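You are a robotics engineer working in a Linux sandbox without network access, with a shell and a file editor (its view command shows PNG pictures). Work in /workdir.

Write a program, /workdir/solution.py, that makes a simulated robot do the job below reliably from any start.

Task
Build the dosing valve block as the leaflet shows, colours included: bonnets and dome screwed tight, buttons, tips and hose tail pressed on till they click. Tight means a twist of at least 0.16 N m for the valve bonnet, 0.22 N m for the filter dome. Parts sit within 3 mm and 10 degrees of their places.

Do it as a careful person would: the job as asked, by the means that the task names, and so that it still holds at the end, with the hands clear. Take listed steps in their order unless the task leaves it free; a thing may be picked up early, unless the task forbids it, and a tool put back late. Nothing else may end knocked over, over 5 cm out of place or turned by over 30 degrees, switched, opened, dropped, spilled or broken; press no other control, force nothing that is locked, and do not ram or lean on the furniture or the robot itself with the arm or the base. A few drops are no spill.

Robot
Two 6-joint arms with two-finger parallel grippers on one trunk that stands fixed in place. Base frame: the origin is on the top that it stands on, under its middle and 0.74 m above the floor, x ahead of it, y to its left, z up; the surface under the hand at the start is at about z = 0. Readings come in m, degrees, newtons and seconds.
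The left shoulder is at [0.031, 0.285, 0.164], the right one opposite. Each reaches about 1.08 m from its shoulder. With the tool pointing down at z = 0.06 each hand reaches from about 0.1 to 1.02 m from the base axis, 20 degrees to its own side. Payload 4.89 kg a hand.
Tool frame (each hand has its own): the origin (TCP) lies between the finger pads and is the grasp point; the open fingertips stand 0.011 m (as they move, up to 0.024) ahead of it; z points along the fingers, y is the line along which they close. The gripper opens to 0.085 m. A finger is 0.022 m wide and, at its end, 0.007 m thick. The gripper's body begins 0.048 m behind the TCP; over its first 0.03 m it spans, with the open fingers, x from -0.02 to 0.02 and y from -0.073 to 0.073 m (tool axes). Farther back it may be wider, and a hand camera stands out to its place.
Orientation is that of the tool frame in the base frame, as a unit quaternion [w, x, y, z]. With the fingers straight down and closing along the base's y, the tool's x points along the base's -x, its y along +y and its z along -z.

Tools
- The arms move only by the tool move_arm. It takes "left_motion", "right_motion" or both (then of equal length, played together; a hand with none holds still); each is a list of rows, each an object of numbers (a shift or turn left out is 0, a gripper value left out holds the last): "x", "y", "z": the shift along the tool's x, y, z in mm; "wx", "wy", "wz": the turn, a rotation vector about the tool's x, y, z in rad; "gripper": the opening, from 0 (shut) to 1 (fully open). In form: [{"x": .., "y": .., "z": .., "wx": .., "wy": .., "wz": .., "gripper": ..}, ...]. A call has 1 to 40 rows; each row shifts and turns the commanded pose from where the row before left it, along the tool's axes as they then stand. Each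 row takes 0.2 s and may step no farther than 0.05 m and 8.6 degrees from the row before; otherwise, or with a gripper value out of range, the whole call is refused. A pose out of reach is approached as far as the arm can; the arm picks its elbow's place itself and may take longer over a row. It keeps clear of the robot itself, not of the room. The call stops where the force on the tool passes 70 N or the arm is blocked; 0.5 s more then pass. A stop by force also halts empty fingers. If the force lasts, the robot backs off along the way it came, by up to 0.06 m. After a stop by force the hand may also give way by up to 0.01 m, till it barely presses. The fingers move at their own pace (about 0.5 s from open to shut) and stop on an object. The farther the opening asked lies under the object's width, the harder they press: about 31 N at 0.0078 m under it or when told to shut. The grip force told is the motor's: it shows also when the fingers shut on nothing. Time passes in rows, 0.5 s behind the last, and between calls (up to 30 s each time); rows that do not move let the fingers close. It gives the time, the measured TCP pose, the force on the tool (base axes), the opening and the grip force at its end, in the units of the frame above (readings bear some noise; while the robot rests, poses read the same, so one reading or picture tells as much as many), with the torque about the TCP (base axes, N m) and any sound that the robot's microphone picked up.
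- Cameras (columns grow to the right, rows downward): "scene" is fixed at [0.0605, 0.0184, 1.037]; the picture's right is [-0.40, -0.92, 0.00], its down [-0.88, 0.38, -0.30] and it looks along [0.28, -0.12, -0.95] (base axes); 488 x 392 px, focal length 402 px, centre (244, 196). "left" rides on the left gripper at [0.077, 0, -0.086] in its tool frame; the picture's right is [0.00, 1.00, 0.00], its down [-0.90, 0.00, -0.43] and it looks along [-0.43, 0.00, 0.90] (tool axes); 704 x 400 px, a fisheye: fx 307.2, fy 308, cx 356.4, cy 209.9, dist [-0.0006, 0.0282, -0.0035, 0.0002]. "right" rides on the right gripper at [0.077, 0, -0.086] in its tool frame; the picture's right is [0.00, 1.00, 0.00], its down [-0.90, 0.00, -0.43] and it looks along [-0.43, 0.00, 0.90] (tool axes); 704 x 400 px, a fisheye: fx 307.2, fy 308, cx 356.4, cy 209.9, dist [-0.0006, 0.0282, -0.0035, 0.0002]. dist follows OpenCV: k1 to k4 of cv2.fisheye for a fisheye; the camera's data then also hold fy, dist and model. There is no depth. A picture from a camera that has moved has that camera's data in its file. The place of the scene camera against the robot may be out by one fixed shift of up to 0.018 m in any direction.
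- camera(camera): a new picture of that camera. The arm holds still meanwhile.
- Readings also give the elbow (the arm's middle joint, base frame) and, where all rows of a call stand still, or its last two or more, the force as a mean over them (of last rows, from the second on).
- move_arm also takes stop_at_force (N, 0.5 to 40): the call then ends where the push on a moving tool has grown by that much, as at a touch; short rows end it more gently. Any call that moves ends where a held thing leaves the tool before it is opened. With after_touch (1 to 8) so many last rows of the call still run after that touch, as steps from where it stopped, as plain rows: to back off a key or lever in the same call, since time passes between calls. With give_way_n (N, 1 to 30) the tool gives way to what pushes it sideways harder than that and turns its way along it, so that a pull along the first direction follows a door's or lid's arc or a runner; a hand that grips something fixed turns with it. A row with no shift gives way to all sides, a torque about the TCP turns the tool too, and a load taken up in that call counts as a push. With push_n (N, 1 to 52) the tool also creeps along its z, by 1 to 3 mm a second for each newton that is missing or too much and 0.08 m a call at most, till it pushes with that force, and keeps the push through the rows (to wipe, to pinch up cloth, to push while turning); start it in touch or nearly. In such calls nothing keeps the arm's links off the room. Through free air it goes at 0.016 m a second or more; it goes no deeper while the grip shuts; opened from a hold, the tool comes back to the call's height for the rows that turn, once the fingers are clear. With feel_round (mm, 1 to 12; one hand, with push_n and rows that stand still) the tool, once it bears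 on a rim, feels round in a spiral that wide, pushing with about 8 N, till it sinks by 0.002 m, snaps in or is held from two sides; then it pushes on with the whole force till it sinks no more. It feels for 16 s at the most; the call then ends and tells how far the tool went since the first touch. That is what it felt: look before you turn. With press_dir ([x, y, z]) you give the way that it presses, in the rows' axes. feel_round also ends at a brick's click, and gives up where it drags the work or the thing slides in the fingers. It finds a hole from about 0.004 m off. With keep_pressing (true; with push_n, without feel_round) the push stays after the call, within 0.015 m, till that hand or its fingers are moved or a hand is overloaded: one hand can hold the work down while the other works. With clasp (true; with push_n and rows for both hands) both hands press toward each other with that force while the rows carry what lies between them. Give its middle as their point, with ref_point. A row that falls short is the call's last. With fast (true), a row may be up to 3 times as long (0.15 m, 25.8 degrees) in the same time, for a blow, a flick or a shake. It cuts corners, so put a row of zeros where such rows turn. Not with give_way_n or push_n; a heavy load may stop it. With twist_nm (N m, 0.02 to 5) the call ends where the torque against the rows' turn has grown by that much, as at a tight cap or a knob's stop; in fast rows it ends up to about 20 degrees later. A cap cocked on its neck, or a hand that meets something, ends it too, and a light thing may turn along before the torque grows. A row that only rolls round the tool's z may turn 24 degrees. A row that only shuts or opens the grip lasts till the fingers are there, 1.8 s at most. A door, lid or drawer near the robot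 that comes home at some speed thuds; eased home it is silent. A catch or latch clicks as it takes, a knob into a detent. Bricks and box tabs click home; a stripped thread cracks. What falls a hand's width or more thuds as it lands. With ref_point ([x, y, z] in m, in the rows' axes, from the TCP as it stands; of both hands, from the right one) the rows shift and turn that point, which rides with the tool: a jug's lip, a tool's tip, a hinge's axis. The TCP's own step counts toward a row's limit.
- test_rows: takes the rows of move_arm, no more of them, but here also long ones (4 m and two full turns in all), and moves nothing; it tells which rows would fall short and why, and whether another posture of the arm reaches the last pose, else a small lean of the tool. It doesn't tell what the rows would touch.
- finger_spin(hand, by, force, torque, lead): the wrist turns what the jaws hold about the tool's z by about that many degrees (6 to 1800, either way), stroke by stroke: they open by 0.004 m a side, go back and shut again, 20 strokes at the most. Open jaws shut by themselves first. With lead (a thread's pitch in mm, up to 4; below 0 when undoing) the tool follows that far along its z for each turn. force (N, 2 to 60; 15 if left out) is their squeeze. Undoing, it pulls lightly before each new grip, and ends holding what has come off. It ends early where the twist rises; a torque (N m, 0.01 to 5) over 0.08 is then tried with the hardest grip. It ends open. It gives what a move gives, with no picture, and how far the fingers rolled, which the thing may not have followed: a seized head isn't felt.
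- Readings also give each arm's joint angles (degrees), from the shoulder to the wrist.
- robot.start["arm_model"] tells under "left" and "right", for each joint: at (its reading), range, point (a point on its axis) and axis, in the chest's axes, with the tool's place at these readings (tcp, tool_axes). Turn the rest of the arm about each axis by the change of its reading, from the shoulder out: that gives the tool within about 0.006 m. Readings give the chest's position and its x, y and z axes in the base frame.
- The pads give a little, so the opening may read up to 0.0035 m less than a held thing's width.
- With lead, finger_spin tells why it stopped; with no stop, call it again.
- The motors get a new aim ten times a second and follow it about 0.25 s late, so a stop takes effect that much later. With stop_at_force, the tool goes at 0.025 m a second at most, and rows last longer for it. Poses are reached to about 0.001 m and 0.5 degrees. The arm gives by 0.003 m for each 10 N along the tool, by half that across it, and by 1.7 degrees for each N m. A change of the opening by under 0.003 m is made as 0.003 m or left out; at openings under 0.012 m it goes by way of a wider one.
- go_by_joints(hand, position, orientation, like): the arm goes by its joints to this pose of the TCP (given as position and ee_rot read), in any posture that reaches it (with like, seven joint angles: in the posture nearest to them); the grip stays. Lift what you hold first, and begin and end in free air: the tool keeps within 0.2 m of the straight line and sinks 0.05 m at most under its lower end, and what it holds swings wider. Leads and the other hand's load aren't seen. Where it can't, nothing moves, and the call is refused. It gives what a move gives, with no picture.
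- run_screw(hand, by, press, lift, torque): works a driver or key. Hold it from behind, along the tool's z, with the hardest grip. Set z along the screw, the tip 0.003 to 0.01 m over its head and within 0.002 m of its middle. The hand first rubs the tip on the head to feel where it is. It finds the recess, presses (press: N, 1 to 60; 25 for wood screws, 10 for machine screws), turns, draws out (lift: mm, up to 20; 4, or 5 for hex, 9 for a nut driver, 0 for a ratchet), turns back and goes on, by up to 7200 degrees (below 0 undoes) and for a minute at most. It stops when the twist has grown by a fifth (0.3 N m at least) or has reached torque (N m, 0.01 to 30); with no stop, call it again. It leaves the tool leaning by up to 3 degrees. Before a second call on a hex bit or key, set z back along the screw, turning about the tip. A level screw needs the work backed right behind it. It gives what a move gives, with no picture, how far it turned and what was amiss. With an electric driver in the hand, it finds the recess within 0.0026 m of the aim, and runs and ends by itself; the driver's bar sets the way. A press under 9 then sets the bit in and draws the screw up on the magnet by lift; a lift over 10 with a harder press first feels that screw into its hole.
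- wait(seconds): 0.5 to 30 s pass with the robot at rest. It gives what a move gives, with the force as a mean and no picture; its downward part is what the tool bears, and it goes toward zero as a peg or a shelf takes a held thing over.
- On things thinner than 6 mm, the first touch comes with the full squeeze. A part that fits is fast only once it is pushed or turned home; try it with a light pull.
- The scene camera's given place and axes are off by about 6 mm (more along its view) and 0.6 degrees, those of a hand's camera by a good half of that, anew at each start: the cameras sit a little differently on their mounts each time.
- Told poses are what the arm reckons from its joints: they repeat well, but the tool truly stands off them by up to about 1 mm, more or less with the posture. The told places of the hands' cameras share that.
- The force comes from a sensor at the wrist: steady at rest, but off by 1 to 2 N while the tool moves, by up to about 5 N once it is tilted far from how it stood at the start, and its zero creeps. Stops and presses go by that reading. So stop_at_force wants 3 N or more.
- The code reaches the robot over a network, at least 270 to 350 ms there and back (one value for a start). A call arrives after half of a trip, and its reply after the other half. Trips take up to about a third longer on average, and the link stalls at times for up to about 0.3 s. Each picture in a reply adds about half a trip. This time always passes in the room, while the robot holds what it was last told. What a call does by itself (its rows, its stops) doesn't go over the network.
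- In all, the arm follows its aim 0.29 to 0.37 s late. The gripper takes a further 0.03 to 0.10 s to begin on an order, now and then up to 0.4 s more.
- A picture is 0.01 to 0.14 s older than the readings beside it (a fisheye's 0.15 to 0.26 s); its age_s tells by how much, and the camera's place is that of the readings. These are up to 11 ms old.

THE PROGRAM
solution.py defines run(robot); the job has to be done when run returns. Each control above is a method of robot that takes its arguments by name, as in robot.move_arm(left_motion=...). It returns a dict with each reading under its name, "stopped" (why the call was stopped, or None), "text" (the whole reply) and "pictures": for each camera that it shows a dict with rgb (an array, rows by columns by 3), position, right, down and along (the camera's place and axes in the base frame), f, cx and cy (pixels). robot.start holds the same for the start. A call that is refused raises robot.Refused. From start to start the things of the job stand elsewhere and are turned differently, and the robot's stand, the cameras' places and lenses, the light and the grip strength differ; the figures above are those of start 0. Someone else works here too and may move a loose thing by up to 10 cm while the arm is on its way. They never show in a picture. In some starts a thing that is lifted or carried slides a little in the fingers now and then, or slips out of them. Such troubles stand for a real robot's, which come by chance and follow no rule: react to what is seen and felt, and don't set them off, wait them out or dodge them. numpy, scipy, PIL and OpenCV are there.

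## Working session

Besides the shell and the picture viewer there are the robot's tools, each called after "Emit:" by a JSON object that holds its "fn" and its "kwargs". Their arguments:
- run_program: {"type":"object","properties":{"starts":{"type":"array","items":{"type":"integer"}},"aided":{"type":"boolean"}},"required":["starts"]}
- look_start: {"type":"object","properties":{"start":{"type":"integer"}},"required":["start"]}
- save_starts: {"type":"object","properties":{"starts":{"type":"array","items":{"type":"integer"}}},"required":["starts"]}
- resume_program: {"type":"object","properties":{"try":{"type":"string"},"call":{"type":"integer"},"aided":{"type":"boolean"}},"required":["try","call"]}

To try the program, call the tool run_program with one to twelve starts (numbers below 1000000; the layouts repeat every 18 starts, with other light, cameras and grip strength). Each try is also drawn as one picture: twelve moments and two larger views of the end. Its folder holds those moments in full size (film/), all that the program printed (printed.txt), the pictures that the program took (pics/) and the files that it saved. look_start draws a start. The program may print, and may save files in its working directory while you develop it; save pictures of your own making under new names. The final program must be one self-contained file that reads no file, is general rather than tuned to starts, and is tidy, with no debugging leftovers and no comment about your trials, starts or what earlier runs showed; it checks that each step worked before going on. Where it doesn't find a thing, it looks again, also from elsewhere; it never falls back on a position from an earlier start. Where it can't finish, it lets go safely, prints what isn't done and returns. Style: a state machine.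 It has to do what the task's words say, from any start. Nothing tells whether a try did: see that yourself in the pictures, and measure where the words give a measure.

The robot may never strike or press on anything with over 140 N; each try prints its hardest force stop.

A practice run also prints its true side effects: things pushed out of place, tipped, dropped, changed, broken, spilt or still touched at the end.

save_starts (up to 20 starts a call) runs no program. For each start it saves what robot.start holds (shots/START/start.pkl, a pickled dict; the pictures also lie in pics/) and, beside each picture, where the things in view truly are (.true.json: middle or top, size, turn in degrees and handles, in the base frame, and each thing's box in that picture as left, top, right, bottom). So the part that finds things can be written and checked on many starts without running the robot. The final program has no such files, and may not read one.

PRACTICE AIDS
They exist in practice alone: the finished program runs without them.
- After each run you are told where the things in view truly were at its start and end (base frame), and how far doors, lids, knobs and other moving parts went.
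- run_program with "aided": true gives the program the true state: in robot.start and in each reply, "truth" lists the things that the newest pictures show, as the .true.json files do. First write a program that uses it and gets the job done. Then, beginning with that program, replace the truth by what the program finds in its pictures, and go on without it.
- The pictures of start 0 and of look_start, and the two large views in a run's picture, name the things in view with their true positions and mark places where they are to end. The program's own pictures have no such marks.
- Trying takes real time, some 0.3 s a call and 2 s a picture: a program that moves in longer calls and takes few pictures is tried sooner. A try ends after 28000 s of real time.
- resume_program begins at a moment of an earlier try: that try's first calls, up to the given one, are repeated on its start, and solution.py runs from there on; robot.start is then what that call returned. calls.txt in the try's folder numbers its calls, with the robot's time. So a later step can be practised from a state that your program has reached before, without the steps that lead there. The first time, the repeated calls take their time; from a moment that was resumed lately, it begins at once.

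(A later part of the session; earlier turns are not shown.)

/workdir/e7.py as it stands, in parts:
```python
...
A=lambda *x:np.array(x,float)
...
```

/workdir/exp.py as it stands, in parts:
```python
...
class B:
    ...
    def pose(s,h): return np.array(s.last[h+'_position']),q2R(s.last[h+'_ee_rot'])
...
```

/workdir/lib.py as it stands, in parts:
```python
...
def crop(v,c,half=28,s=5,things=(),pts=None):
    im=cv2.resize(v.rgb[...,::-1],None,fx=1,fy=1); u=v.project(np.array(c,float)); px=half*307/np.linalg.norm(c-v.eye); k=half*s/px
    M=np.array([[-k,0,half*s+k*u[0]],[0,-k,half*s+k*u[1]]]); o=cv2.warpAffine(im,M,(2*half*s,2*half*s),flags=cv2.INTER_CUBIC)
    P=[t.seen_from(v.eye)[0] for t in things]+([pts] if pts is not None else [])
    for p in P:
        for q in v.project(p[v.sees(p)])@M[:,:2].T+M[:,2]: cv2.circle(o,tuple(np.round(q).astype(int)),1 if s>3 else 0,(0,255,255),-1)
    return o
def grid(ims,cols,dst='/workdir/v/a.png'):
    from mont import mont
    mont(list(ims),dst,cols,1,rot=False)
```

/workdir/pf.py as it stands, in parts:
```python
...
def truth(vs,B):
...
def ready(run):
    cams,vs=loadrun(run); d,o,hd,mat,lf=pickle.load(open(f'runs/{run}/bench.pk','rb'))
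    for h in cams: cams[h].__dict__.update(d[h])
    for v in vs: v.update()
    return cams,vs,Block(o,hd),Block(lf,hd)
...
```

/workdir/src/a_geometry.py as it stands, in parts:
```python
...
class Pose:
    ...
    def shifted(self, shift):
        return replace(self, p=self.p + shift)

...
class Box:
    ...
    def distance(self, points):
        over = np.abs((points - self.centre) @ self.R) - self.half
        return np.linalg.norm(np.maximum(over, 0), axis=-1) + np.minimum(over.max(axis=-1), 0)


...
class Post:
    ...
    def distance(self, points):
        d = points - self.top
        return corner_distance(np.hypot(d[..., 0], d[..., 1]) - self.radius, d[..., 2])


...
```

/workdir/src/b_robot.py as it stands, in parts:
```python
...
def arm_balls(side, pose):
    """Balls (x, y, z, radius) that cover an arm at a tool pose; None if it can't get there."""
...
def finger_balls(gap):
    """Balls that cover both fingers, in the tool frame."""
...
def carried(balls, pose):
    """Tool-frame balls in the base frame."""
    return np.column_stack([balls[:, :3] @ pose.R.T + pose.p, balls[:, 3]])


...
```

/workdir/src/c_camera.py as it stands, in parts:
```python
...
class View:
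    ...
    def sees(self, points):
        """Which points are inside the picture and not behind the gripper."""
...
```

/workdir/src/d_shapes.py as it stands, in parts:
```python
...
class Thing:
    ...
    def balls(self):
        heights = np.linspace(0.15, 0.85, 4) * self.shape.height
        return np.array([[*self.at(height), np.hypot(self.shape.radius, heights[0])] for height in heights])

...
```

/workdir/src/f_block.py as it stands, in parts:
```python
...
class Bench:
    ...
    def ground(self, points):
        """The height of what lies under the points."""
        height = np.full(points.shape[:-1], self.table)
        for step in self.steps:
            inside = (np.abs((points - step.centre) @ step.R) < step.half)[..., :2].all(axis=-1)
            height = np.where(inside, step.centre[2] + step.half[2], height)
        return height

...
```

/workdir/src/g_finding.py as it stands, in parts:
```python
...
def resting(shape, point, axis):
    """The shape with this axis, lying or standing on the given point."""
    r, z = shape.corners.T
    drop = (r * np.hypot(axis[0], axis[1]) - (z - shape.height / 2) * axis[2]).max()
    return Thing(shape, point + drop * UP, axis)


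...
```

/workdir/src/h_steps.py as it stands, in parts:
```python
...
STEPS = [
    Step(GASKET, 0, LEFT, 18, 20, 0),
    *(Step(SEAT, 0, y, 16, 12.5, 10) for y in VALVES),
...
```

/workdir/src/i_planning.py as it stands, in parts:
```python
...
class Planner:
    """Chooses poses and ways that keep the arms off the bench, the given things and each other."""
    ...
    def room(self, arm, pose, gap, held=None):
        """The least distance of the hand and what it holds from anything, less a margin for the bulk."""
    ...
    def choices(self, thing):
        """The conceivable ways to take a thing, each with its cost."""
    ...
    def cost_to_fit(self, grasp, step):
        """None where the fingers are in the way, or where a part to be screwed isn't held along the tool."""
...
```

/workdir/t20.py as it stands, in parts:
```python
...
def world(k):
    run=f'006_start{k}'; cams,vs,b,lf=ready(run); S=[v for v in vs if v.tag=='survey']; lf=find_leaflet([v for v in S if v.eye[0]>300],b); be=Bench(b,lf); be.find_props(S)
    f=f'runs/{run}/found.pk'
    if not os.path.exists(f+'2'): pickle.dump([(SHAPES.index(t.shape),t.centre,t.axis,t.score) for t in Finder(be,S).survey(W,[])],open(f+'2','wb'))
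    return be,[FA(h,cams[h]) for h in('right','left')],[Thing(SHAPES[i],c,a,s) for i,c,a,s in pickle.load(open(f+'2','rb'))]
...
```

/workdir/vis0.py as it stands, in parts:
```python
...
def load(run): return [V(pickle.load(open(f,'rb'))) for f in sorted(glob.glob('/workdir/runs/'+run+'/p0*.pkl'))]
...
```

```bash
cd /workdir && cat lib.py pf.py pm.py; cat e7.py | head -120; ls runs | tr '\n' ' '
```

```text
import glob,pickle,json,os,time,sys
SRC=''.join(open(f).read() for f in sorted(glob.glob('/workdir/src/*.py')))
exec(compile(SRC,'SRC','exec'))
np.set_printoptions(suppress=True,linewidth=200,precision=2)
A=lambda *x:np.array(x,float)
def loadrun(run):
    d=f'/workdir/runs/{run}/'; k=int(run.split('start')[1]); cams={}; vs=[]
    for f in sorted(glob.glob(d+'p[0-9]*.pkl')):
        rec=pickle.load(open(f,'rb')); h,pic,r=rec[:3]
        if h not in cams:
            c=Camera.__new__(Camera); c.told_R=about_y(-25.47)@about_z(90); c.told_p=A(77,0,-86); c.error=np.zeros(6); c.offset=np.zeros(3); c.white=np.full(3,4.8); cams[h]=c
        v=View(cams[h],pic,1000*np.array(r[h+'_position']),1000*r[h+'_finger_gap']); v.tag=rec[3] if len(rec)>3 else ''; v.truth=rec[4] if len(rec)>4 else None; v.h=h; v.n=int(f[-7:-4]); vs.append(v)
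    return cams,vs
def crop(v,c,half=28,s=5,things=(),pts=None):
    im=cv2.resize(v.rgb[...,::-1],None,fx=1,fy=1); u=v.project(np.array(c,float)); px=half*307/np.linalg.norm(c-v.eye); k=half*s/px
    M=np.array([[-k,0,half*s+k*u[0]],[0,-k,half*s+k*u[1]]]); o=cv2.warpAffine(im,M,(2*half*s,2*half*s),flags=cv2.INTER_CUBIC)
    P=[t.seen_from(v.eye)[0] for t in things]+([pts] if pts is not None else [])
    for p in P:
        for q in v.project(p[v.sees(p)])@M[:,:2].T+M[:,2]: cv2.circle(o,tuple(np.round(q).astype(int)),1 if s>3 else 0,(0,255,255),-1)
    return o
def grid(ims,cols,dst='/workdir/v/a.png'):
    from mont import mont
    mont(list(ims),dst,cols,1,rot=False)
from lib import *
import vis0
def calrun(run):
    f=f'/workdir/runs/{run}/cal.pk'; cams,vs=loadrun(run); k=int(run.split('start')[1])%18
    T=[t for c in('scene','left','right') for t in json.load(open(f'shots/{k}/pics/000_{c}.true.json'))['things'] if t['name']=='bowl gasket'][0]
    B=np.round((A(*T['centre'])*1000+[170,70,0])/5)*5; B[2]=43
    if not os.path.exists(f):
        o={}
        for h in cams:
            o[h]=vis0.fit([vis0.V(pickle.load(open(f'runs/{run}/p{v.n:03d}.pkl','rb'))) for v in vs if v.tag=='cal' and v.h==h],vis0.block,[0]*6+list(B)+[0],[5,5,5,1,1,1,10,10,10,3],(10,10,8,6,4,3,2,2),verbose=False)
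        pickle.dump(o,open(f,'wb'))
    o=pickle.load(open(f,'rb'))
    for h in cams: cams[h].error=o[h][:6]; cams[h].offset=B-o[h][6:9]
    for v in vs: v.update()
    return cams,vs,B
def rfit(t,views,spread,reaches=(6,4,3,2,2),zmin=-1):
    st=np.zeros(6); rows=None
    for K in reaches:
        J=[];O=[];rows=[]
        for v in views:
            P,T,_,_=t.seen_from(v.eye); ok=v.sees(P)&((P-t.at(0))@t.axis>zmin); P,T=P[ok],T[ok]
            if len(P)<4: continue
            o,f,g=v.find_edges(P,T,K); J.append(np.hstack([g,np.radians(np.cross(P-t.centre,g))])[f]); O.append(o[f]); rows.append((P[f],o[f],g[f]))
        if not J: return None
        d=robust_step(np.vstack(J),np.concatenate(O),max(.5,K/4),spread,st); st+=d; t.centre=t.centre+d[:3]; t.axis=rotation(d[3:])@t.axis
    return rows
def profile(shape,cases,iters=4,sig=1.0):
    c0=shape.corners.copy()
    for it in range(iters):
        J=[];O=[]; C=shape.corners; S=np.diff(C,axis=0)
        for t,views,spread,zmin in cases:
            t.shape=shape; rows=rfit(t,views,spread,(4,3,3),zmin)
            for P,o,g in rows or []:
                d=P-t.at(0); z=d@t.axis; rad=d-z[:,None]*t.axis; q=np.stack([np.linalg.norm(rad,axis=1),z],1)
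                u=np.clip(((q[:,None]-C[:-1])*S).sum(2)/((S*S).sum(1)+1e-9),0,1); k=np.argmin(np.linalg.norm(q[:,None]-C[:-1]-u[...,None]*S,axis=2),1); u=u[np.arange(len(k)),k]
                j=np.zeros((len(k),len(C),2)); gg=np.stack([(g*unit(rad)).sum(1),g@t.axis],1); j[np.arange(len(k)),k]+=gg*(1-u)[:,None]; j[np.arange(len(k)),k+1]+=gg*u[:,None]
                J.append(j.reshape(len(k),-1)); O.append(o)
        sp=np.full(C.shape,sig*.3); sp[C[:,0]==0]=1e-3; sp[c0[:,1]==0,1]=1e-3; sp[c0[:,1]==c0[:,1].max(),1]=1e-3
        O=np.concatenate(O); J=np.vstack(J); d=robust_step(J,O,.6,sp.ravel(),(C-c0).ravel()).reshape(-1,2)
        shape=Shape(shape.name,shape.paint,[(*c,p) for c,p in zip(C+d,shape.paints+[''])])
    print(shape.name,'n',len(O),'med %.2f'%np.median(abs(O)),' '.join('(%.1f,%.1f)'%tuple(c) for c in shape.corners))
    for c in cases: c[0].shape=shape
    return shape
NAMES={'valve seat':SEAT,'blue valve stem':STEMS['blue'],'red valve stem':STEMS['red'],'valve spring':SPRING,'white nozzle':NOZZLES['white'],'black nozzle':NOZZLES['black'],'inlet filter':FILTER,'bowl gasket':GASKET,'valve bonnet':BONNET,'blue valve button':BUTTONS['blue'],'red valve button':BUTTONS['red'],'yellow metering tip':TIPS['yellow'],'purple metering tip':TIPS['purple'],'filter dome':DOME,'hose tail':TAIL}
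RUNS6=[f'006_start{k}' for k in(0,1,2,3,4,5,6,7,9,11,15,17)]
def truth(vs,B):
    o=[]
    for v in vs:
        if v.tag!='survey': continue
        for t in v.truth or []:
            if t['name'] in NAMES:
                c=A(*t['centre'])*1000
                if not any(u.shape is NAMES[t['name']] and np.linalg.norm(u.centre-c)<40 for u in o): o.append(Thing(NAMES[t['name']],c,UP.copy())); o[-1].tilt=t['tilt']; o[-1].yaw=t['yaw']
    for sh,c in[(DOME,(10,350,37)),(TAIL,(-170,60,32))]:
        if not any(u.shape is sh for u in o): o.append(Thing(sh,A(B[0]+c[0],B[1]+c[1],c[2]),UP.copy())); o[-1].tilt=0
    return o
def ready(run):
    cams,vs=loadrun(run); d,o,hd,mat,lf=pickle.load(open(f'runs/{run}/bench.pk','rb'))
    for h in cams: cams[h].__dict__.update(d[h])
    for v in vs: v.update()
    return cams,vs,Block(o,hd),Block(lf,hd)
def draw(v,lines,s=1):
    im=cv2.resize(v.rgb[...,::-1],None,fx=s,fy=s,interpolation=cv2.INTER_CUBIC)
    for a,b in lines:
        for q in ((v.project(np.linspace(a,b,40))+.5)*s).astype(int): cv2.circle(im,tuple(q),1 if s>1.5 else 0,(0,0,255),-1)
    return cv2.rotate(im,cv2.ROTATE_180)
import sys,pickle,cv2
from mont import mont
def pm(run,ids,dst='v/a.png',cols=4,s=1.6,box=(256,130,456,330)):
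    ims=[]
    for i in ids:
        rec=pickle.load(open(f'/workdir/runs/{run}/p{i:03d}.pkl','rb')); im=rec[1]['rgb'][...,::-1]
        if box: im=im[box[1]:box[3],box[0]:box[2]]
        im=cv2.rotate(cv2.resize(im,None,fx=s,fy=s,interpolation=cv2.INTER_CUBIC),cv2.ROTATE_180); cv2.putText(im,f'{i} {rec[3]}',(3,14),0,.45,(0,255,255),1); ims.append(im)
    mont(ims,dst,cols,1,rot=False)
if __name__=='__main__':
    a=sys.argv; kw={}
    if len(a)>3: kw['cols']=int(a[3]); kw['s']=float(a[4])
    if len(a)>5: kw['box']=None if a[5]=='-' else tuple(map(int,a[5].split(',')))
    pm(a[1],[int(i) for i in a[2].split(',')],**kw)
import sys; sys.path.insert(0,'/workdir')
from dev import *
import vis0
exec(open('/workdir/src/a_geometry.py').read()+open('/workdir/src/b_robot.py').read())
A=lambda *x:np.array(x,float)
def run(robot):
    k=int(os.getcwd().split('start')[-1]); TR={}
    for t in json.load(open(f'/workdir/shots/{k%18}/pics/000_scene.true.json'))['things']+json.load(open(f'/workdir/shots/{k%18}/pics/000_right.true.json'))['things']+json.load(open(f'/workdir/shots/{k%18}/pics/000_left.true.json'))['things']: TR.setdefault(t['name'],[]).append(t)
    B=A(*TR['bowl gasket'][0]['centre'])*1000+[170,70,0]; B=np.round(B/5)*5; B[2]=43
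    R=Rec(robot); arms={h:Arm(R,h) for h in('right','left')}; S=B-[425,-95,43]
    def park(a): a.move(a.pose.at_height(max(250,a.pose.p[2])),Pose(A(480,a.side*500,360),a.side*25))
    def pic(a,tag): R.tag=tag; R.camera(a.name)
    park(arms['left']); a=arms['right']; offs={'left':A(0,0,0),'right':A(0,0,0)}
    def use(h):
        nonlocal a
        if a.name!=h: park(a)
        a=arms[h]
    def pick(name,xy,ztip,w,gap=None,h=0):
        P=Pose(A(*xy,ztip+fingertip(w))+offs[a.name]+S,h)
        a.move(a.pose.at_height(max(170,a.pose.p[2])),P.at_height(170),P.shifted(UP*50),gap=min(85,w+16)); pic(a,name+' hover')
        a.move(P,step=20); a.grip(0 if gap is None else gap); pic(a,name+' gripped'); a.move(P.shifted(UP*50),step=20); pic(a,name+' lifted')
        return P
    def put(name,P,z0,dxy,zrim,zend,w,h=0):
        k=P.p[2]-z0; T=Pose(A(B[0]+dxy[0],B[1]+dxy[1],zrim+k)+offs[a.name],h); H=max(170,zrim+k+15,125+k)
        a.move(a.pose.at_height(H),T.at_height(H),T.shifted(UP*6)); pic(a,name+' over')
        a.move(T.at_height(zend+k-4),stop_at_force=5,step=4)
        log('==',name,'bottom at %.1f'%(a.p[2]-k),'expected',zend); pic(a,name+' in'); return k
    def away(w,name):
        a.grip(min(85,w+14)); a.move(a.pose.shifted(UP*50),step=25); pic(a,name+' done')
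    def press(n,k,name,**kw):
        a.play([{}]*8,push_n=n,**kw); a.adopt(); log('==',name,'pressed',n,'bottom at %.1f'%(a.p[2]-k))
    def simple(name,xy,z0,ztip,w,dxy,zrim,zend,gap=None,push=0):
        P=pick(name,xy,ztip,w,gap); k=put(name,P,z0,dxy,zrim,zend,w)
        if a.p[2]-k>zrim-1.5 and zend<zrim-3 and not push: press(10,k,name,feel_round=3)
        if push: press(push,k,name); pic(a,name+' pressed')
        away(w,name)
    def gasket(h,ztip,gap,dy=0,w=43):
        P=Pose(A(255,-165,ztip+fingertip(gap))+S+dy*level(h+90),h); a.move(P.at_height(170),P.shifted(UP*10),gap=w+12); a.move(P); pic(a,'down'); a.grip(gap); pic(a,'gripped'); a.move(P.shifted(UP*30),step=10); pic(a,'lifted')
        kk=P.p[2]-16; T=Pose(B+[0,90,18+kk]+dy*level(h+90),h); a.move(a.pose.at_height(120),T.at_height(120),T.shifted(UP*3)); pic(a,'over')
        a.move(T.shifted(-UP*20),stop_at_force=3,step=4); log('== bottom',a.p[2]-kk); pic(a,'in'); a.grip(w+5); pic(a,'open'); a.move(a.pose.shifted(UP*50)); pic(a,'done')
    if k==0: gasket(0,11.5,41)
    if k==1: gasket(90,11,41)
    if k==4: gasket(90,11,36)
    if k==5: gasket(90,14,6,dy=16.7,w=6)
    if k==3:
        use('left'); simple('nozzle',(385,115),9,31,22,(-52,0),43,26)
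        simple('tip',(255,45),11,25,14,(-52,0),61,50,push=12)
        a.grip(0); a.move(Pose(B+[-52,0,38+24+3])); a.move(a.pose.shifted(-UP*8),stop_at_force=4); press(30,0,'top')
002_start0 003_start0 003_start11 003_start9 004_start9 005_start1 006_start0 006_start1 006_start11 006_start15 006_start17 006_start2 006_start3 006_start4 006_start5 006_start6 006_start7 006_start9 007_start0 007_start1 007_start3 007_start4 007_start5 
```

View /workdir/start0/pics/000_scene.png

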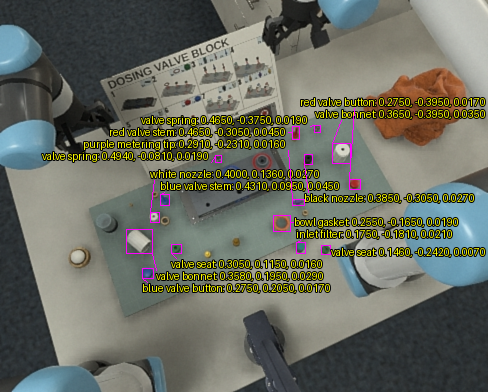

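```bash
cd /workdir && ls v | head -50; export OMP_NUM_THREADS=1 OPENBLAS_NUM_THREADS=1; cat > t21.py <<'E'
from t20 import *
be,arms,loose=world(0)
t=[x for x in loose if x.shape is GASKET][0]; loose.remove(t); print(t.centre,t.axis)
P=Planner(be,arms,loose); ch=P.choices(t); print(len(ch))
st=STEPS[0]
for c,g in sorted(ch,key=lambda x:x[0])[:12]:
    print('%.1f'%c,g.arm.name,g.pose.p,g.pose.heading,g.pose.tilt,g.opening,P.cost_to_fit(g,st),Planner(be,arms,loose+[t]).room(g.arm,g.pose,g.opening),P.room(g.arm,g.pose,g.opening))
E
python t21.py
```

```text
a.png
b.png
c.png
m0.png
m1.png
m2.png
m3.png
o1.txt
[ 255.25 -164.84   18.21] [-0.  0.  1.]
336
18.5 right [ 239.12 -160.51   38.3 ] 74.97307370886544 0 21.4 None 3.602168853618328 5.48274127425762
18.5 right [ 240.2  -156.47   37.86] 74.97307370886544 12 21.4 None 3.1465778465311685 3.2787432795731988
18.5 right [ 238.03 -164.54   37.86] 74.97307370886544 -12 21.4 None -3.1544270185246575 -3.1544270185246575
18.5 right [ 241.32 -152.31   36.42] 74.97307370886544 25 21.4 None 1.1899343052893911 1.1899343052893911
18.5 right [ 236.92 -168.71   36.42] 74.97307370886544 -25 21.4 None -inf -inf
18.5 right [ 242.47 -148.04   35.36] 74.97307370886544 40 21.4 None 0.5726253434214352 1.0535073116996827
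18.5 right [ 243.38 -144.61   32.66] 74.97307370886544 55 21.4 None -19.017075358290107 -19.017075358290107
18.5 right [ 235.43 -174.23   34.64] 74.97307370886544 -45 21.4 None -inf -inf
18.5 right [ 243.84 -142.92   29.98] 74.97307370886544 65 21.4 None -20.13091081187059 -20.13091081187059
18.5 right [ 271.38 -160.52   38.3 ] -75.02692629113456 0 21.4 None 3.6021700946294617 5.48274127425762
18.5 right [ 272.46 -164.56   37.86] -75.02692629113456 12 21.4 None 3.1465764433945838 3.2787432795731988
18.5 right [ 270.3  -156.49   37.86] -75.02692629113456 -12 21.4 None 3.1465789151800285 3.2787432795731988
```

```bash
cd /workdir && export OMP_NUM_THREADS=1 OPENBLAS_NUM_THREADS=1; sed -i 's/Step(GASKET, 0, LEFT, 18, 20, 0)/Step(GASKET, 0, LEFT, 18, 21, 0)/' src/h_steps.py; cat > t21.py <<'E'
from t20 import *
def why(P,arm,pose,gap):
    limbs=arm_balls(arm.side,pose)
    if limbs is None: return 'reach'
    o=[]
    for nmb,balls in(('fing',carried(finger_balls(round(gap,1)),pose)),('body',carried(HAND_BODY+[0,0,0,5],pose)),('limb',limbs+[0,0,0,10])):
        names=['top','mat','base','block','panel','lfoot','b1','b2','b3','sh1','sh2','mast','stands','byst']+[t.shape.name for t in P.things]
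        for n,s in zip(names,P.bench.solids+P.things):
            d=(s.distance(balls[:,:3])-balls[:,3]).min()
            if d<TOUCH: o.append('%s-%s%.1f'%(nmb,n,d))
    return ' '.join(o)
if __name__=='__main__':
  for k,sh,near in((7,BONNET,(498,149)),(11,TIPS['purple'],None),(4,SPRING,(434,220))):
    be,arms,loose=world(k)
    c=[x for x in loose if x.shape is sh]; t=c[0] if near is None else min(c,key=lambda x:np.linalg.norm(x.centre[:2]-near)); loose.remove(t); print(k,t.centre,t.axis,be.leaflet.origin,be.leaflet.heading)
    t.centre[2]=max(t.centre[2],resting(t.shape,A(*t.centre[:2],be.ground(t.centre)),t.axis).centre[2])
    print([(x.shape.name,x.centre.round()) for x in loose if np.linalg.norm(x.centre-t.centre)<70])
    P=Planner(be,arms,loose); ch=P.choices(t); print(len(ch)); PW=Planner(be,arms,loose+[t]); seen=set()
    for c,g in sorted(ch,key=lambda x:x[0]):
        key=(g.arm.name,round(g.pose.heading),g.pose.tilt)
        if key in seen or g.pose.tilt%20 or (t.lean<5 and (g.pose.tilt or g.pose.heading%30 or abs(g.pose.heading)>90)): continue
        w=why(PW,g.arm,g.pose,g.opening)
        if w=='reach': continue
        seen.add(key); print('%.1f'%c,g.arm.name,g.pose.p.round(),round(g.pose.heading),g.pose.tilt,round(g.opening),w)
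        if len(seen)>22: break
E
python t21.py
```

```text
7 [498.14 149.19  18.49] [0.91 0.42 0.  ] [475.89 -90.36  -0.16] 3.0813146831497167
[]
8456
2.0 left [497. 149.  27.] 25 -60 51 fing-panel-20.3 fing-lfoot0.6 body-top-21.4 body-mat-29.6 limb-nozzle-10.2 limb-seat-5.6 limb-dome-10.8
2.0 left [500. 150.  31.] 25 -40 51 fing-panel-21.6 fing-lfoot0.1
2.0 left [504. 152.  34.] 25 -20 51 fing-panel-24.1 body-panel-2.7
2.0 left [509. 154.  35.] 25 0 51 fing-panel-24.5 body-panel-23.9
2.0 left [514. 156.  34.] 25 20 51 fing-panel-23.1 body-panel-31.8
2.0 left [518. 158.  31.] 25 40 51 fing-panel-16.3 body-panel-22.9
2.0 left [521. 160.  27.] 25 60 51 fing-panel-11.1 fing-lfoot0.7 body-panel-14.2
12.4 left [521. 160.  27.] -155 -60 51 fing-panel-11.1 fing-lfoot0.7 body-top-21.4 body-panel-14.2
12.4 left [518. 158.  31.] -155 -40 51 fing-panel-16.3 body-panel-22.9
12.4 left [514. 156.  34.] -155 -20 51 fing-panel-23.1 body-panel-31.8
12.4 left [509. 154.  35.] -155 0 51 fing-panel-24.5 body-panel-23.9
12.4 left [504. 152.  34.] -155 20 51 fing-panel-24.1 body-panel-2.7
12.4 left [500. 150.  31.] -155 40 51 fing-panel-21.6 fing-lfoot0.1
12.4 left [497. 149.  27.] -155 60 51 fing-panel-20.3 fing-lfoot0.6 limb-nozzle-10.2 limb-seat-5.6 limb-dome-10.8
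19.8 right [497. 149.  27.] 25 -60 51 fing-panel-20.3 fing-lfoot0.6 body-top-21.4 body-mat-29.6 limb-top-8.7 limb-mat-17.7 limb-base-13.0 limb-block-39.0 limb-b1-26.7 limb-b2-51.5
20.0 right [500. 150.  31.] 25 -40 51 fing-panel-21.6 fing-lfoot0.1
20.2 right [504. 152.  34.] 25 -20 51 fing-panel-24.1 body-panel-2.7
20.4 right [509. 154.  35.] 25 0 51 fing-panel-24.5 body-panel-23.9
20.6 right [514. 156.  34.] 25 20 51 fing-panel-23.1 body-panel-31.8 limb-panel-5.5
20.8 right [518. 158.  31.] 25 40 51 fing-panel-16.3 body-panel-22.9 limb-panel-44.8
34.2 right [497. 149.  27.] 205 60 51 fing-panel-20.3 fing-lfoot0.6 limb-top-8.7 limb-mat-17.7 limb-base-13.0 limb-block-39.0 limb-b1-26.7 limb-b2-51.5
34.4 right [500. 150.  31.] 205 40 51 fing-panel-21.6 fing-lfoot0.1
34.6 right [504. 152.  34.] 205 20 51 fing-panel-24.1 body-panel-2.7
11 [ 185.19 -220.09    8.1 ] [ 0.72 -0.64  0.28] [531.97 -63.93   0.15] 0.014776135296711155
[('filter', array([ 169., -166.,   10.]))]
2164
3.3 right [ 181. -216.   29.] -42 -20 25 fing-mat-2.6 limb-sh1-6.2
4.1 right [ 178. -213.   27.] -42 -40 25 fing-mat-3.5
4.9 right [ 176. -212.   24.] -42 -60 25 fing-mat-4.4 fing-filter-0.6 body-top-25.3 body-mast-37.6 limb-mast-55.8
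4.9 right [ 197. -230.   21.] -42 60 25 fing-top-0.0 fing-mat-6.1 body-seat-0.8
11.1 right [ 181. -216.   29.] 138 20 25 fing-mat-2.6 limb-sh1-6.2
11.9 right [ 178. -213.   27.] 138 40 25 fing-mat-3.5
12.7 right [ 197. -230.   21.] 138 -60 25 fing-top-0.0 fing-mat-6.1 body-top-27.6 body-mat-29.6 body-seat-3.4
12.7 right [ 176. -212.   24.] 138 60 25 fing-mat-4.4 fing-filter-0.6 body-mast-37.6 limb-mast-55.8
21.9 left [ 181. -216.   29.] -42 -20 25 fing-mat-2.6 limb-mast-11.7
22.5 left [ 178. -213.   27.] -42 -40 25 fing-mat-3.5 limb-mast-69.7
23.1 left [ 176. -212.   24.] -42 -60 25 fing-mat-4.4 fing-filter-0.6 body-top-25.3 body-mast-37.6 limb-top-8.3 limb-mast-103.3
24.9 left [ 197. -230.   21.] -42 60 25 fing-top-0.0 fing-mat-6.1 body-seat-0.8 limb-mast-1.8
36.3 left [ 181. -216.   29.] -222 20 25 fing-mat-2.6 limb-mast-11.7
36.9 left [ 178. -213.   27.] -222 40 25 fing-mat-3.5 limb-mast-69.7
37.5 left [ 176. -212.   24.] -222 60 25 fing-mat-4.4 fing-filter-0.6 body-mast-37.6 limb-top-8.3 limb-mast-103.3
4 [433.84 219.93  14.95] [-0.85 -0.52 -0.05] [511.24 -38.88  -0.38] 0.0013271836543940346
[('nozzle', array([426., 228.,  26.])), ('spring', array([462., 269.,  19.]))]
6340
2.5 left [426. 215.  36.] 31 -20 26 fing-nozzle-9.0
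2.5 left [431. 218.  35.] 31 0 26 fing-nozzle-8.8
2.5 left [437. 222.  36.] 31 20 26 fing-nozzle-9.3
2.5 left [442. 225.  35.] 31 40 26 fing-stands-0.1 fing-nozzle-9.0
2.5 left [445. 227.  31.] 31 60 26 fing-stands-3.0 fing-nozzle-9.0 body-bonnet-8.9
3.3 left [419. 211.  31.] 31 -60 26 fing-nozzle-9.4 fing-stem-4.3 body-top-17.4 body-mat-26.4 body-block-4.1 body-stem-9.8
3.3 left [423. 213.  35.] 31 -40 26 fing-nozzle-9.4 body-stem-12.0
11.9 left [445. 227.  31.] -149 -60 26 fing-stands-3.0 fing-nozzle-9.0 body-top-17.5 body-bonnet-31.7
11.9 left [442. 225.  35.] -149 -40 26 fing-stands-0.1 fing-nozzle-9.0 body-bonnet-7.2
11.9 left [437. 222.  36.] -149 -20 26 fing-nozzle-9.3
11.9 left [431. 218.  35.] -149 0 26 fing-nozzle-8.8
11.9 left [426. 215.  36.] -149 20 26 fing-nozzle-9.0
12.7 left [423. 213.  35.] -149 40 26 fing-nozzle-9.4 body-stem-12.0
12.7 left [419. 211.  31.] -149 60 26 fing-nozzle-9.4 fing-stem-4.3 body-block-4.1 body-stem-9.8
27.0 right [426. 215.  36.] 31 -20 26 fing-nozzle-9.0
27.3 right [431. 218.  35.] 31 0 26 fing-nozzle-8.8
27.4 right [419. 211.  31.] 31 -60 26 fing-nozzle-9.4 fing-stem-4.3 body-top-17.4 body-mat-26.4 body-block-4.1 body-stem-9.8 limb-top-4.3 limb-mat-13.3 limb-base-2.9 limb-block-23.8 limb-stands-9.5 limb-hose tail-28.9
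27.6 right [423. 213.  35.] 31 -40 26 fing-nozzle-9.4 body-stem-12.0
27.7 right [437. 222.  36.] 31 20 26 fing-nozzle-9.3
30.1 right [437. 222.  35.] 31 40 26 fing-nozzle-9.5
41.4 right [426. 215.  36.] 211 20 26 fing-nozzle-9.0
41.7 right [431. 218.  35.] 211 0 26 fing-nozzle-8.8
41.8 right [419. 211.  31.] 211 60 26 fing-nozzle-9.4 fing-stem-4.3 body-block-4.1 body-stem-9.8 limb-top-4.3 limb-mat-13.3 limb-base-2.9 limb-block-23.8 limb-stands-9.5 limb-hose tail-28.9
```

```bash
cd /workdir && export OMP_NUM_THREADS=1 OPENBLAS_NUM_THREADS=1; cat > t22.py <<'E'
from t20 import *
ims=[]
for k,c,half in((7,(498,149,20),70),(11,(185,-220,8),40),(4,(434,220,15),50)):
    cams,vs,b,lf=ready(f'006_start{k}'); c=A(*c)
    V=sorted([v for v in vs if v.sees(c[None])[0]],key=lambda v:np.linalg.norm(v.eye-c))[:4]
    for v in V: ims.append(cv2.rotate(crop(v,c,half,int(150/half)),cv2.ROTATE_180))
    if k==4:
        print([(t.centre.round(),t.tilt) for t in truth(vs,b.origin) if t.shape is SPRING])
        be,arms,loose=world(k); print([(t.centre.round(),t.score) for t in loose if t.shape is SPRING])
grid([cv2.resize(i,(300,300)) for i in ims],4)
E
python t22.py
```

```text
[(array([463., 270.,  19.]), 0), (array([ 465., -275.,   19.]), 0)]
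[(array([462., 269.,  19.]), 1.000799959605821), (array([434., 220.,  15.]), 0.8164781325570659)]
```

View /workdir/v/a.png

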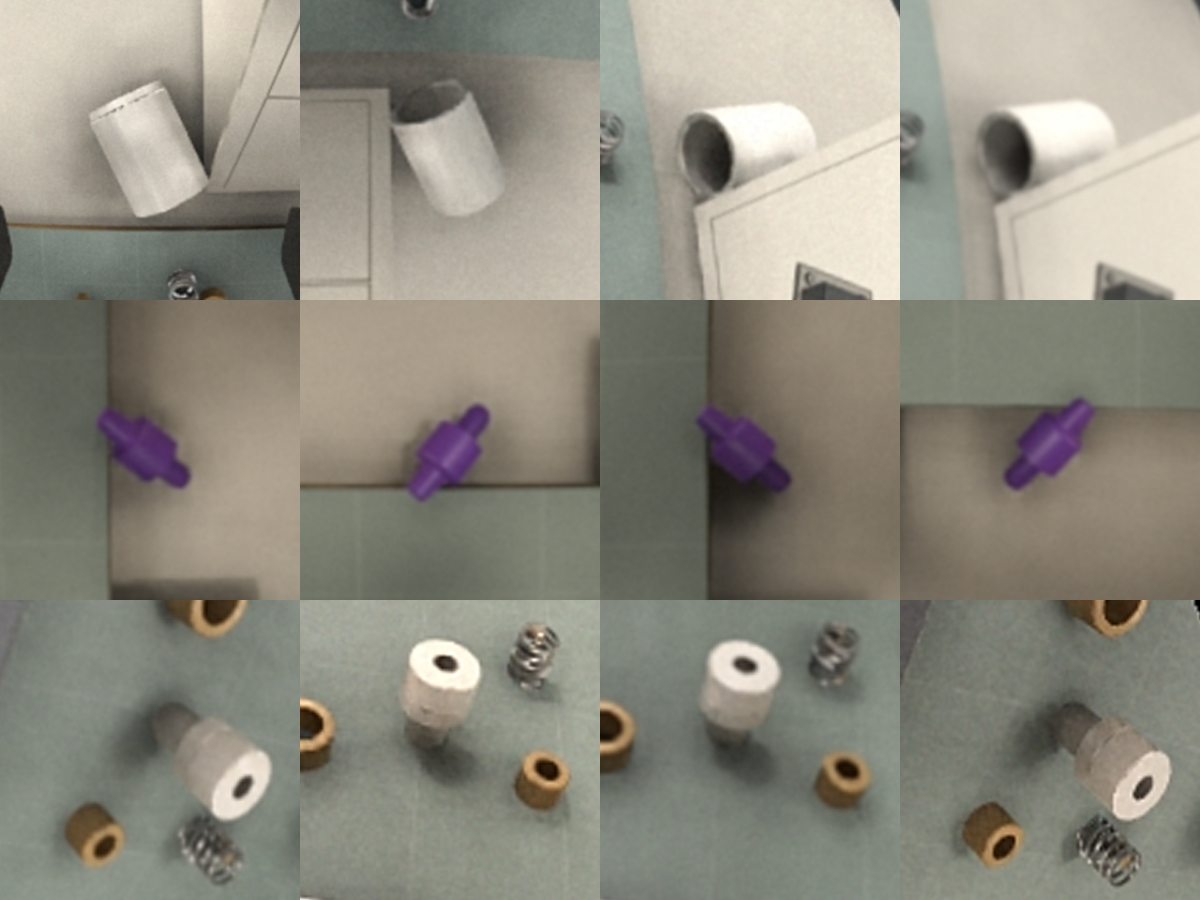

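```bash
cd /workdir && export OMP_NUM_THREADS=1 OPENBLAS_NUM_THREADS=1; cat > t23.py <<'E'
from t21 import *
be,arms,loose=world(7)
t=min([x for x in loose if x.shape is BONNET],key=lambda x:np.linalg.norm(x.centre[:2]-(498,149))); loose.remove(t); t.centre[2]=19.7
P=Planner(be,arms,loose); PW=Planner(be,arms,loose+[t])
for c,g in P.choices(t):
    if g.by_the_ends and g.arm.name=='left': print(g.pose.p,round(g.pose.heading),g.pose.tilt,g.opening,why(PW,g.arm,g.pose,g.opening),'|',why(PW,g.arm,g.pose.shifted(15*UP),g.opening),'|',why(PW,g.arm,g.pose.shifted(45*UP),g.opening))
E
python t23.py; cat t13.py; cat t10.py
```

```text
[498.14 149.19  21.14] -65 0 64.0 fing-mat-1.4 body-panel-7.4 |  | 
[498.14 149.19  21.14] -65 0 59.0 fing-mat0.0 body-panel-7.4 |  | 
[498.24 148.98  23.67] -65 20 64.0 body-panel-28.2 | body-panel-19.5 | body-panel-7.9
[498.24 148.98  23.67] -65 20 59.0 body-panel-28.2 | body-panel-19.5 | body-panel-7.9
[498.04 149.41  23.67] -65 -20 64.0 fing-mat0.0 fing-panel-2.3 fing-lfoot0.7 |  | 
[498.04 149.41  23.67] -65 -20 59.0 fing-panel-2.8 fing-lfoot-0.2 | fing-panel0.0 | 
[498.33 148.78  23.44] -65 40 64.0 body-panel-50.7 limb-panel-31.9 | body-panel-44.7 limb-panel-23.3 | body-panel-30.5 limb-panel-6.1
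[498.33 148.78  23.44] -65 40 59.0 body-panel-50.7 limb-panel-31.9 | body-panel-44.7 limb-panel-23.3 | body-panel-30.5 limb-panel-6.1
[498.14 149.19  21.14] 115 0 64.0 fing-mat-1.4 body-panel-15.9 | body-panel-7.3 | 
[498.14 149.19  21.14] 115 0 59.0 fing-mat0.0 body-panel-15.9 | body-panel-7.3 | 
[498.04 149.41  23.67] 115 20 64.0 fing-mat0.0 fing-panel-2.3 fing-lfoot0.7 |  | 
[498.04 149.41  23.67] 115 20 59.0 fing-panel-2.8 fing-lfoot-0.2 | fing-panel0.0 | 
[498.24 148.98  23.67] 115 -20 64.0 body-panel-43.2 | body-panel-34.6 | body-panel-17.3
[498.24 148.98  23.67] 115 -20 59.0 body-panel-43.2 | body-panel-34.6 | body-panel-17.3
[497.95 149.6   23.44] 115 40 64.0 fing-panel-3.3 |  | 
[497.95 149.6   23.44] 115 40 59.0 fing-panel-3.7 |  | 
from pf import *
ims=[]
for k,name in [a.split(':') for a in sys.argv[1:]]:
    cams,vs,b,lf=ready(f'006_start{k}'); TT=truth(vs,b.origin.round()); be=Bench(b,lf)
    for t in TT:
        if t.tilt<10 or t.shape.name.split()[-1]!=name: continue
        V=[v for v in vs if v.tag.startswith('close') and NAMES[v.tag[6:]] is t.shape and v.sees(t.centre[None])[0] and np.linalg.norm(v.eye-t.centre)<220]
        F=Finder(be,V); f=F.search(t.shape,t.centre,lying_axes(t.shape),20); h=int(t.shape.height*.72)+4
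        print(k,name,f.centre,f.axis,f.score,t.centre,t.tilt)
        for v in V[:3]:
            e,tn,fa,pa=f.seen_from(v.eye); print('  ',v.support(e,tn,np.zeros((1,3))),{p:v.read(p,v.project(fa[pa==p])).mean().round(2) for p in set(pa)})
            for o in([],[f]): ims.append(cv2.resize(crop(v,f.centre,h,8,o),(280,280),interpolation=cv2.INTER_AREA))
        while len(ims)%6: ims.append(ims[0]*0)
grid(ims,6)
from pf import *
import collections
W=collections.Counter({s:2 if s in(SEAT,SPRING,BONNET) else 1 for s in SHAPES})
SC=collections.defaultdict(list); nm=lambda s:s.paint+' '+s.name
for run in (RUNS6 if len(sys.argv)<2 else [f'006_start{k}' for k in sys.argv[1:]]):
    cams,vs,b,lf=ready(run); S=[v for v in vs if v.tag=='survey']; t0=time.time(); lf=find_leaflet([v for v in S if v.eye[0]>300],b); t1=time.time(); be=Bench(b,lf); be.find_props(S)
    F=Finder(be,S).survey(W,[]); TT=truth(vs,b.origin.round()); out=[]
    for t in TT:
        m=[f for f in F if f.shape is t.shape and np.linalg.norm(f.centre-t.centre)<12]
        if not m: out.append(f'MISS {nm(t.shape)} {t.centre} {t.tilt}'); continue
        f=m[0]; f.ok=1; e=np.linalg.norm(f.centre-t.centre); SC[nm(t.shape)+('' if t.tilt<10 else ' L')].append(f.score)
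        if e>2.5 or abs(min(f.lean,180-f.lean)-min(t.tilt,180-t.tilt))>8 or (t.tilt<10 and f.lean>10): out.append(f'{nm(t.shape)} e{e:.1f} lean {f.lean:.0f}/{t.tilt} s{f.score:.2f}')
    out+=[f'FALSE {nm(f.shape)} {b.local(f.centre).round()} {f.lean:.0f} s{f.score:.2f}' for f in F if not hasattr(f,'ok')]
    print(run[4:],'t %.1f %.1f'%(t1-t0,time.time()-t1),'; '.join(out),flush=True)
    for v in vs: v.maps={}
print('; '.join('%s %.2f-%.2f-%.2f'%(k,min(v),np.median(v),max(v)) for k,v in sorted(SC.items())))
```

```bash
cd /workdir && python - <<'E'
import json,glob,collections
C=collections.Counter()
for f in glob.glob('shots/*/pics/*.true.json'):
    j=json.load(open(f))
    for t in j['things']: C[t['name']]+=1
print(C, j.keys())
E
grep -v pic runs/005_start1/log.txt | cut -c1-200 | grep -n -i "spin\|finger\|==" | head -40; ls runs/005_start1 | head -20; cat runs/005_start1/printed.txt | head -30
```

```text
Counter({'valve spring': 108, 'valve bonnet': 108, 'valve seat': 105, 'blue valve stem': 54, 'white nozzle': 54, 'red valve stem': 54, 'black nozzle': 54, 'inlet filter': 54, 'bowl gasket': 54, 'blue valve button': 54, 'yellow metering tip': 51, 'red valve button': 51, 'purple metering tip': 48, 'filter dome': 6, 'leaflet': 3, 'table football ball': 3}) dict_keys(['time_s', 'things'])
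16:== gasket bottom at 43.0 expected 43
26:== seat bottom at 50.6 expected 53
36:== seat bottom at 53.8 expected 53
38:== seat pressed 15 bottom at 53.5
48:== filter bottom at 52.0 expected 45
58:== stemb bottom at 44.7 expected 48
68:== stemr bottom at 44.2 expected 48
78:== spring bottom at 68.1 expected 73
88:== spring bottom at 71.6 expected 73
98:== dome bottom at 65.0 expected 43
100:== dome pressed 10 bottom at 65.0
101:#167 280s finger r [423.8  44.2 120.7] F [0.8 0.5 0.3] Tz -0.03 g 0.0/28 {'by': 720, 'force': 25, 'torque': 0.3, 'lead': 1.5} the grip shut on nothing fingers rolled: 110.0 | strokes: 2 | stopped: the
102:== dome spun bottom at 67.7
103:#169 283s finger r [423.8  44.2 120.7] F [0.8 0.2 0.3] Tz -0.02 g 0.0/28 {'by': 720, 'force': 25, 'torque': 0.3, 'lead': 1.5} the jaws are shut, and hold nothing fingers rolled: 0.0 | strokes: 0 | sto
104:== dome spun bottom at 67.7
114:== bonnet bottom at 42.9 expected 43
116:== bonnet pressed 10 bottom at 42.8
117:#189 331s finger r [424.3 -45.6  96.5] F [0.6 0.3 0. ] Tz -0.01 g 0.0/28 {'by': 720, 'force': 25, 'torque': 0.22, 'lead': 1.5} the grip shut on nothing fingers rolled: 120.0 | strokes: 2 | stopped: th
118:== bonnet spun bottom at 43.1
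119:#191 334s finger r [424.3 -45.6  96.5] F [ 0.7  0.1 -0.2] Tz -0.01 g 0.0/27 {'by': 720, 'force': 25, 'torque': 0.22, 'lead': 1.5} the jaws are shut, and hold nothing fingers rolled: 0.0 | strokes: 0 |
120:== bonnet spun bottom at 43.1
130:== bonnet bottom at 49.4 expected 43
132:== bonnet pressed 10 bottom at 49.3
133:#211 421s finger r [ 424.4 -135.1  100.2] F [ 0.7  0.2 -0.3] Tz -0.01 g 57.9/0 {'by': 720, 'force': 25, 'torque': 0.22, 'lead': 1.5}  fingers rolled: 720.0 | strokes: 6
134:== bonnet spun bottom at 46.8
135:#213 461s finger r [ 424.5 -135.3   98.9] F [ 0.9 -0.2 -0.6] Tz -0.01 g 57.9/0 {'by': 720, 'force': 25, 'torque': 0.22, 'lead': 1.5} the twist at the wrist rose to the torque asked for fingers rolled:
136:== bonnet spun bottom at 45.5
146:== buttonb bottom at 108.3 expected 112
148:== buttonb pressed 30 bottom at 68.6
158:== buttonr bottom at 110.9 expected 112
160:== buttonr pressed 30 bottom at 110.5
170:== nozzlew bottom at 23.6 expected 28
172:== nozzlew pressed 15 bottom at 20.4
182:== nozzleb bottom at 25.3 expected 28
192:== tail bottom at 33.2 expected 28
194:== tail pressed 30 bottom at 23.0
204:== tipy bottom at 49.1 expected 53
206:== tipy pressed 30 bottom at 30.3
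cal.pk
calls.txt
film
film.png
log.txt
p001.pkl
p002.pkl
p003.pkl
p004.pkl
p005.pkl
p006.pkl
p007.pkl
p008.pkl
p009.pkl
p010.pkl
p011.pkl
p012.pkl
p013.pkl
p014.pkl
p015.pkl
n 893 med 0.26 inl 0.95
```

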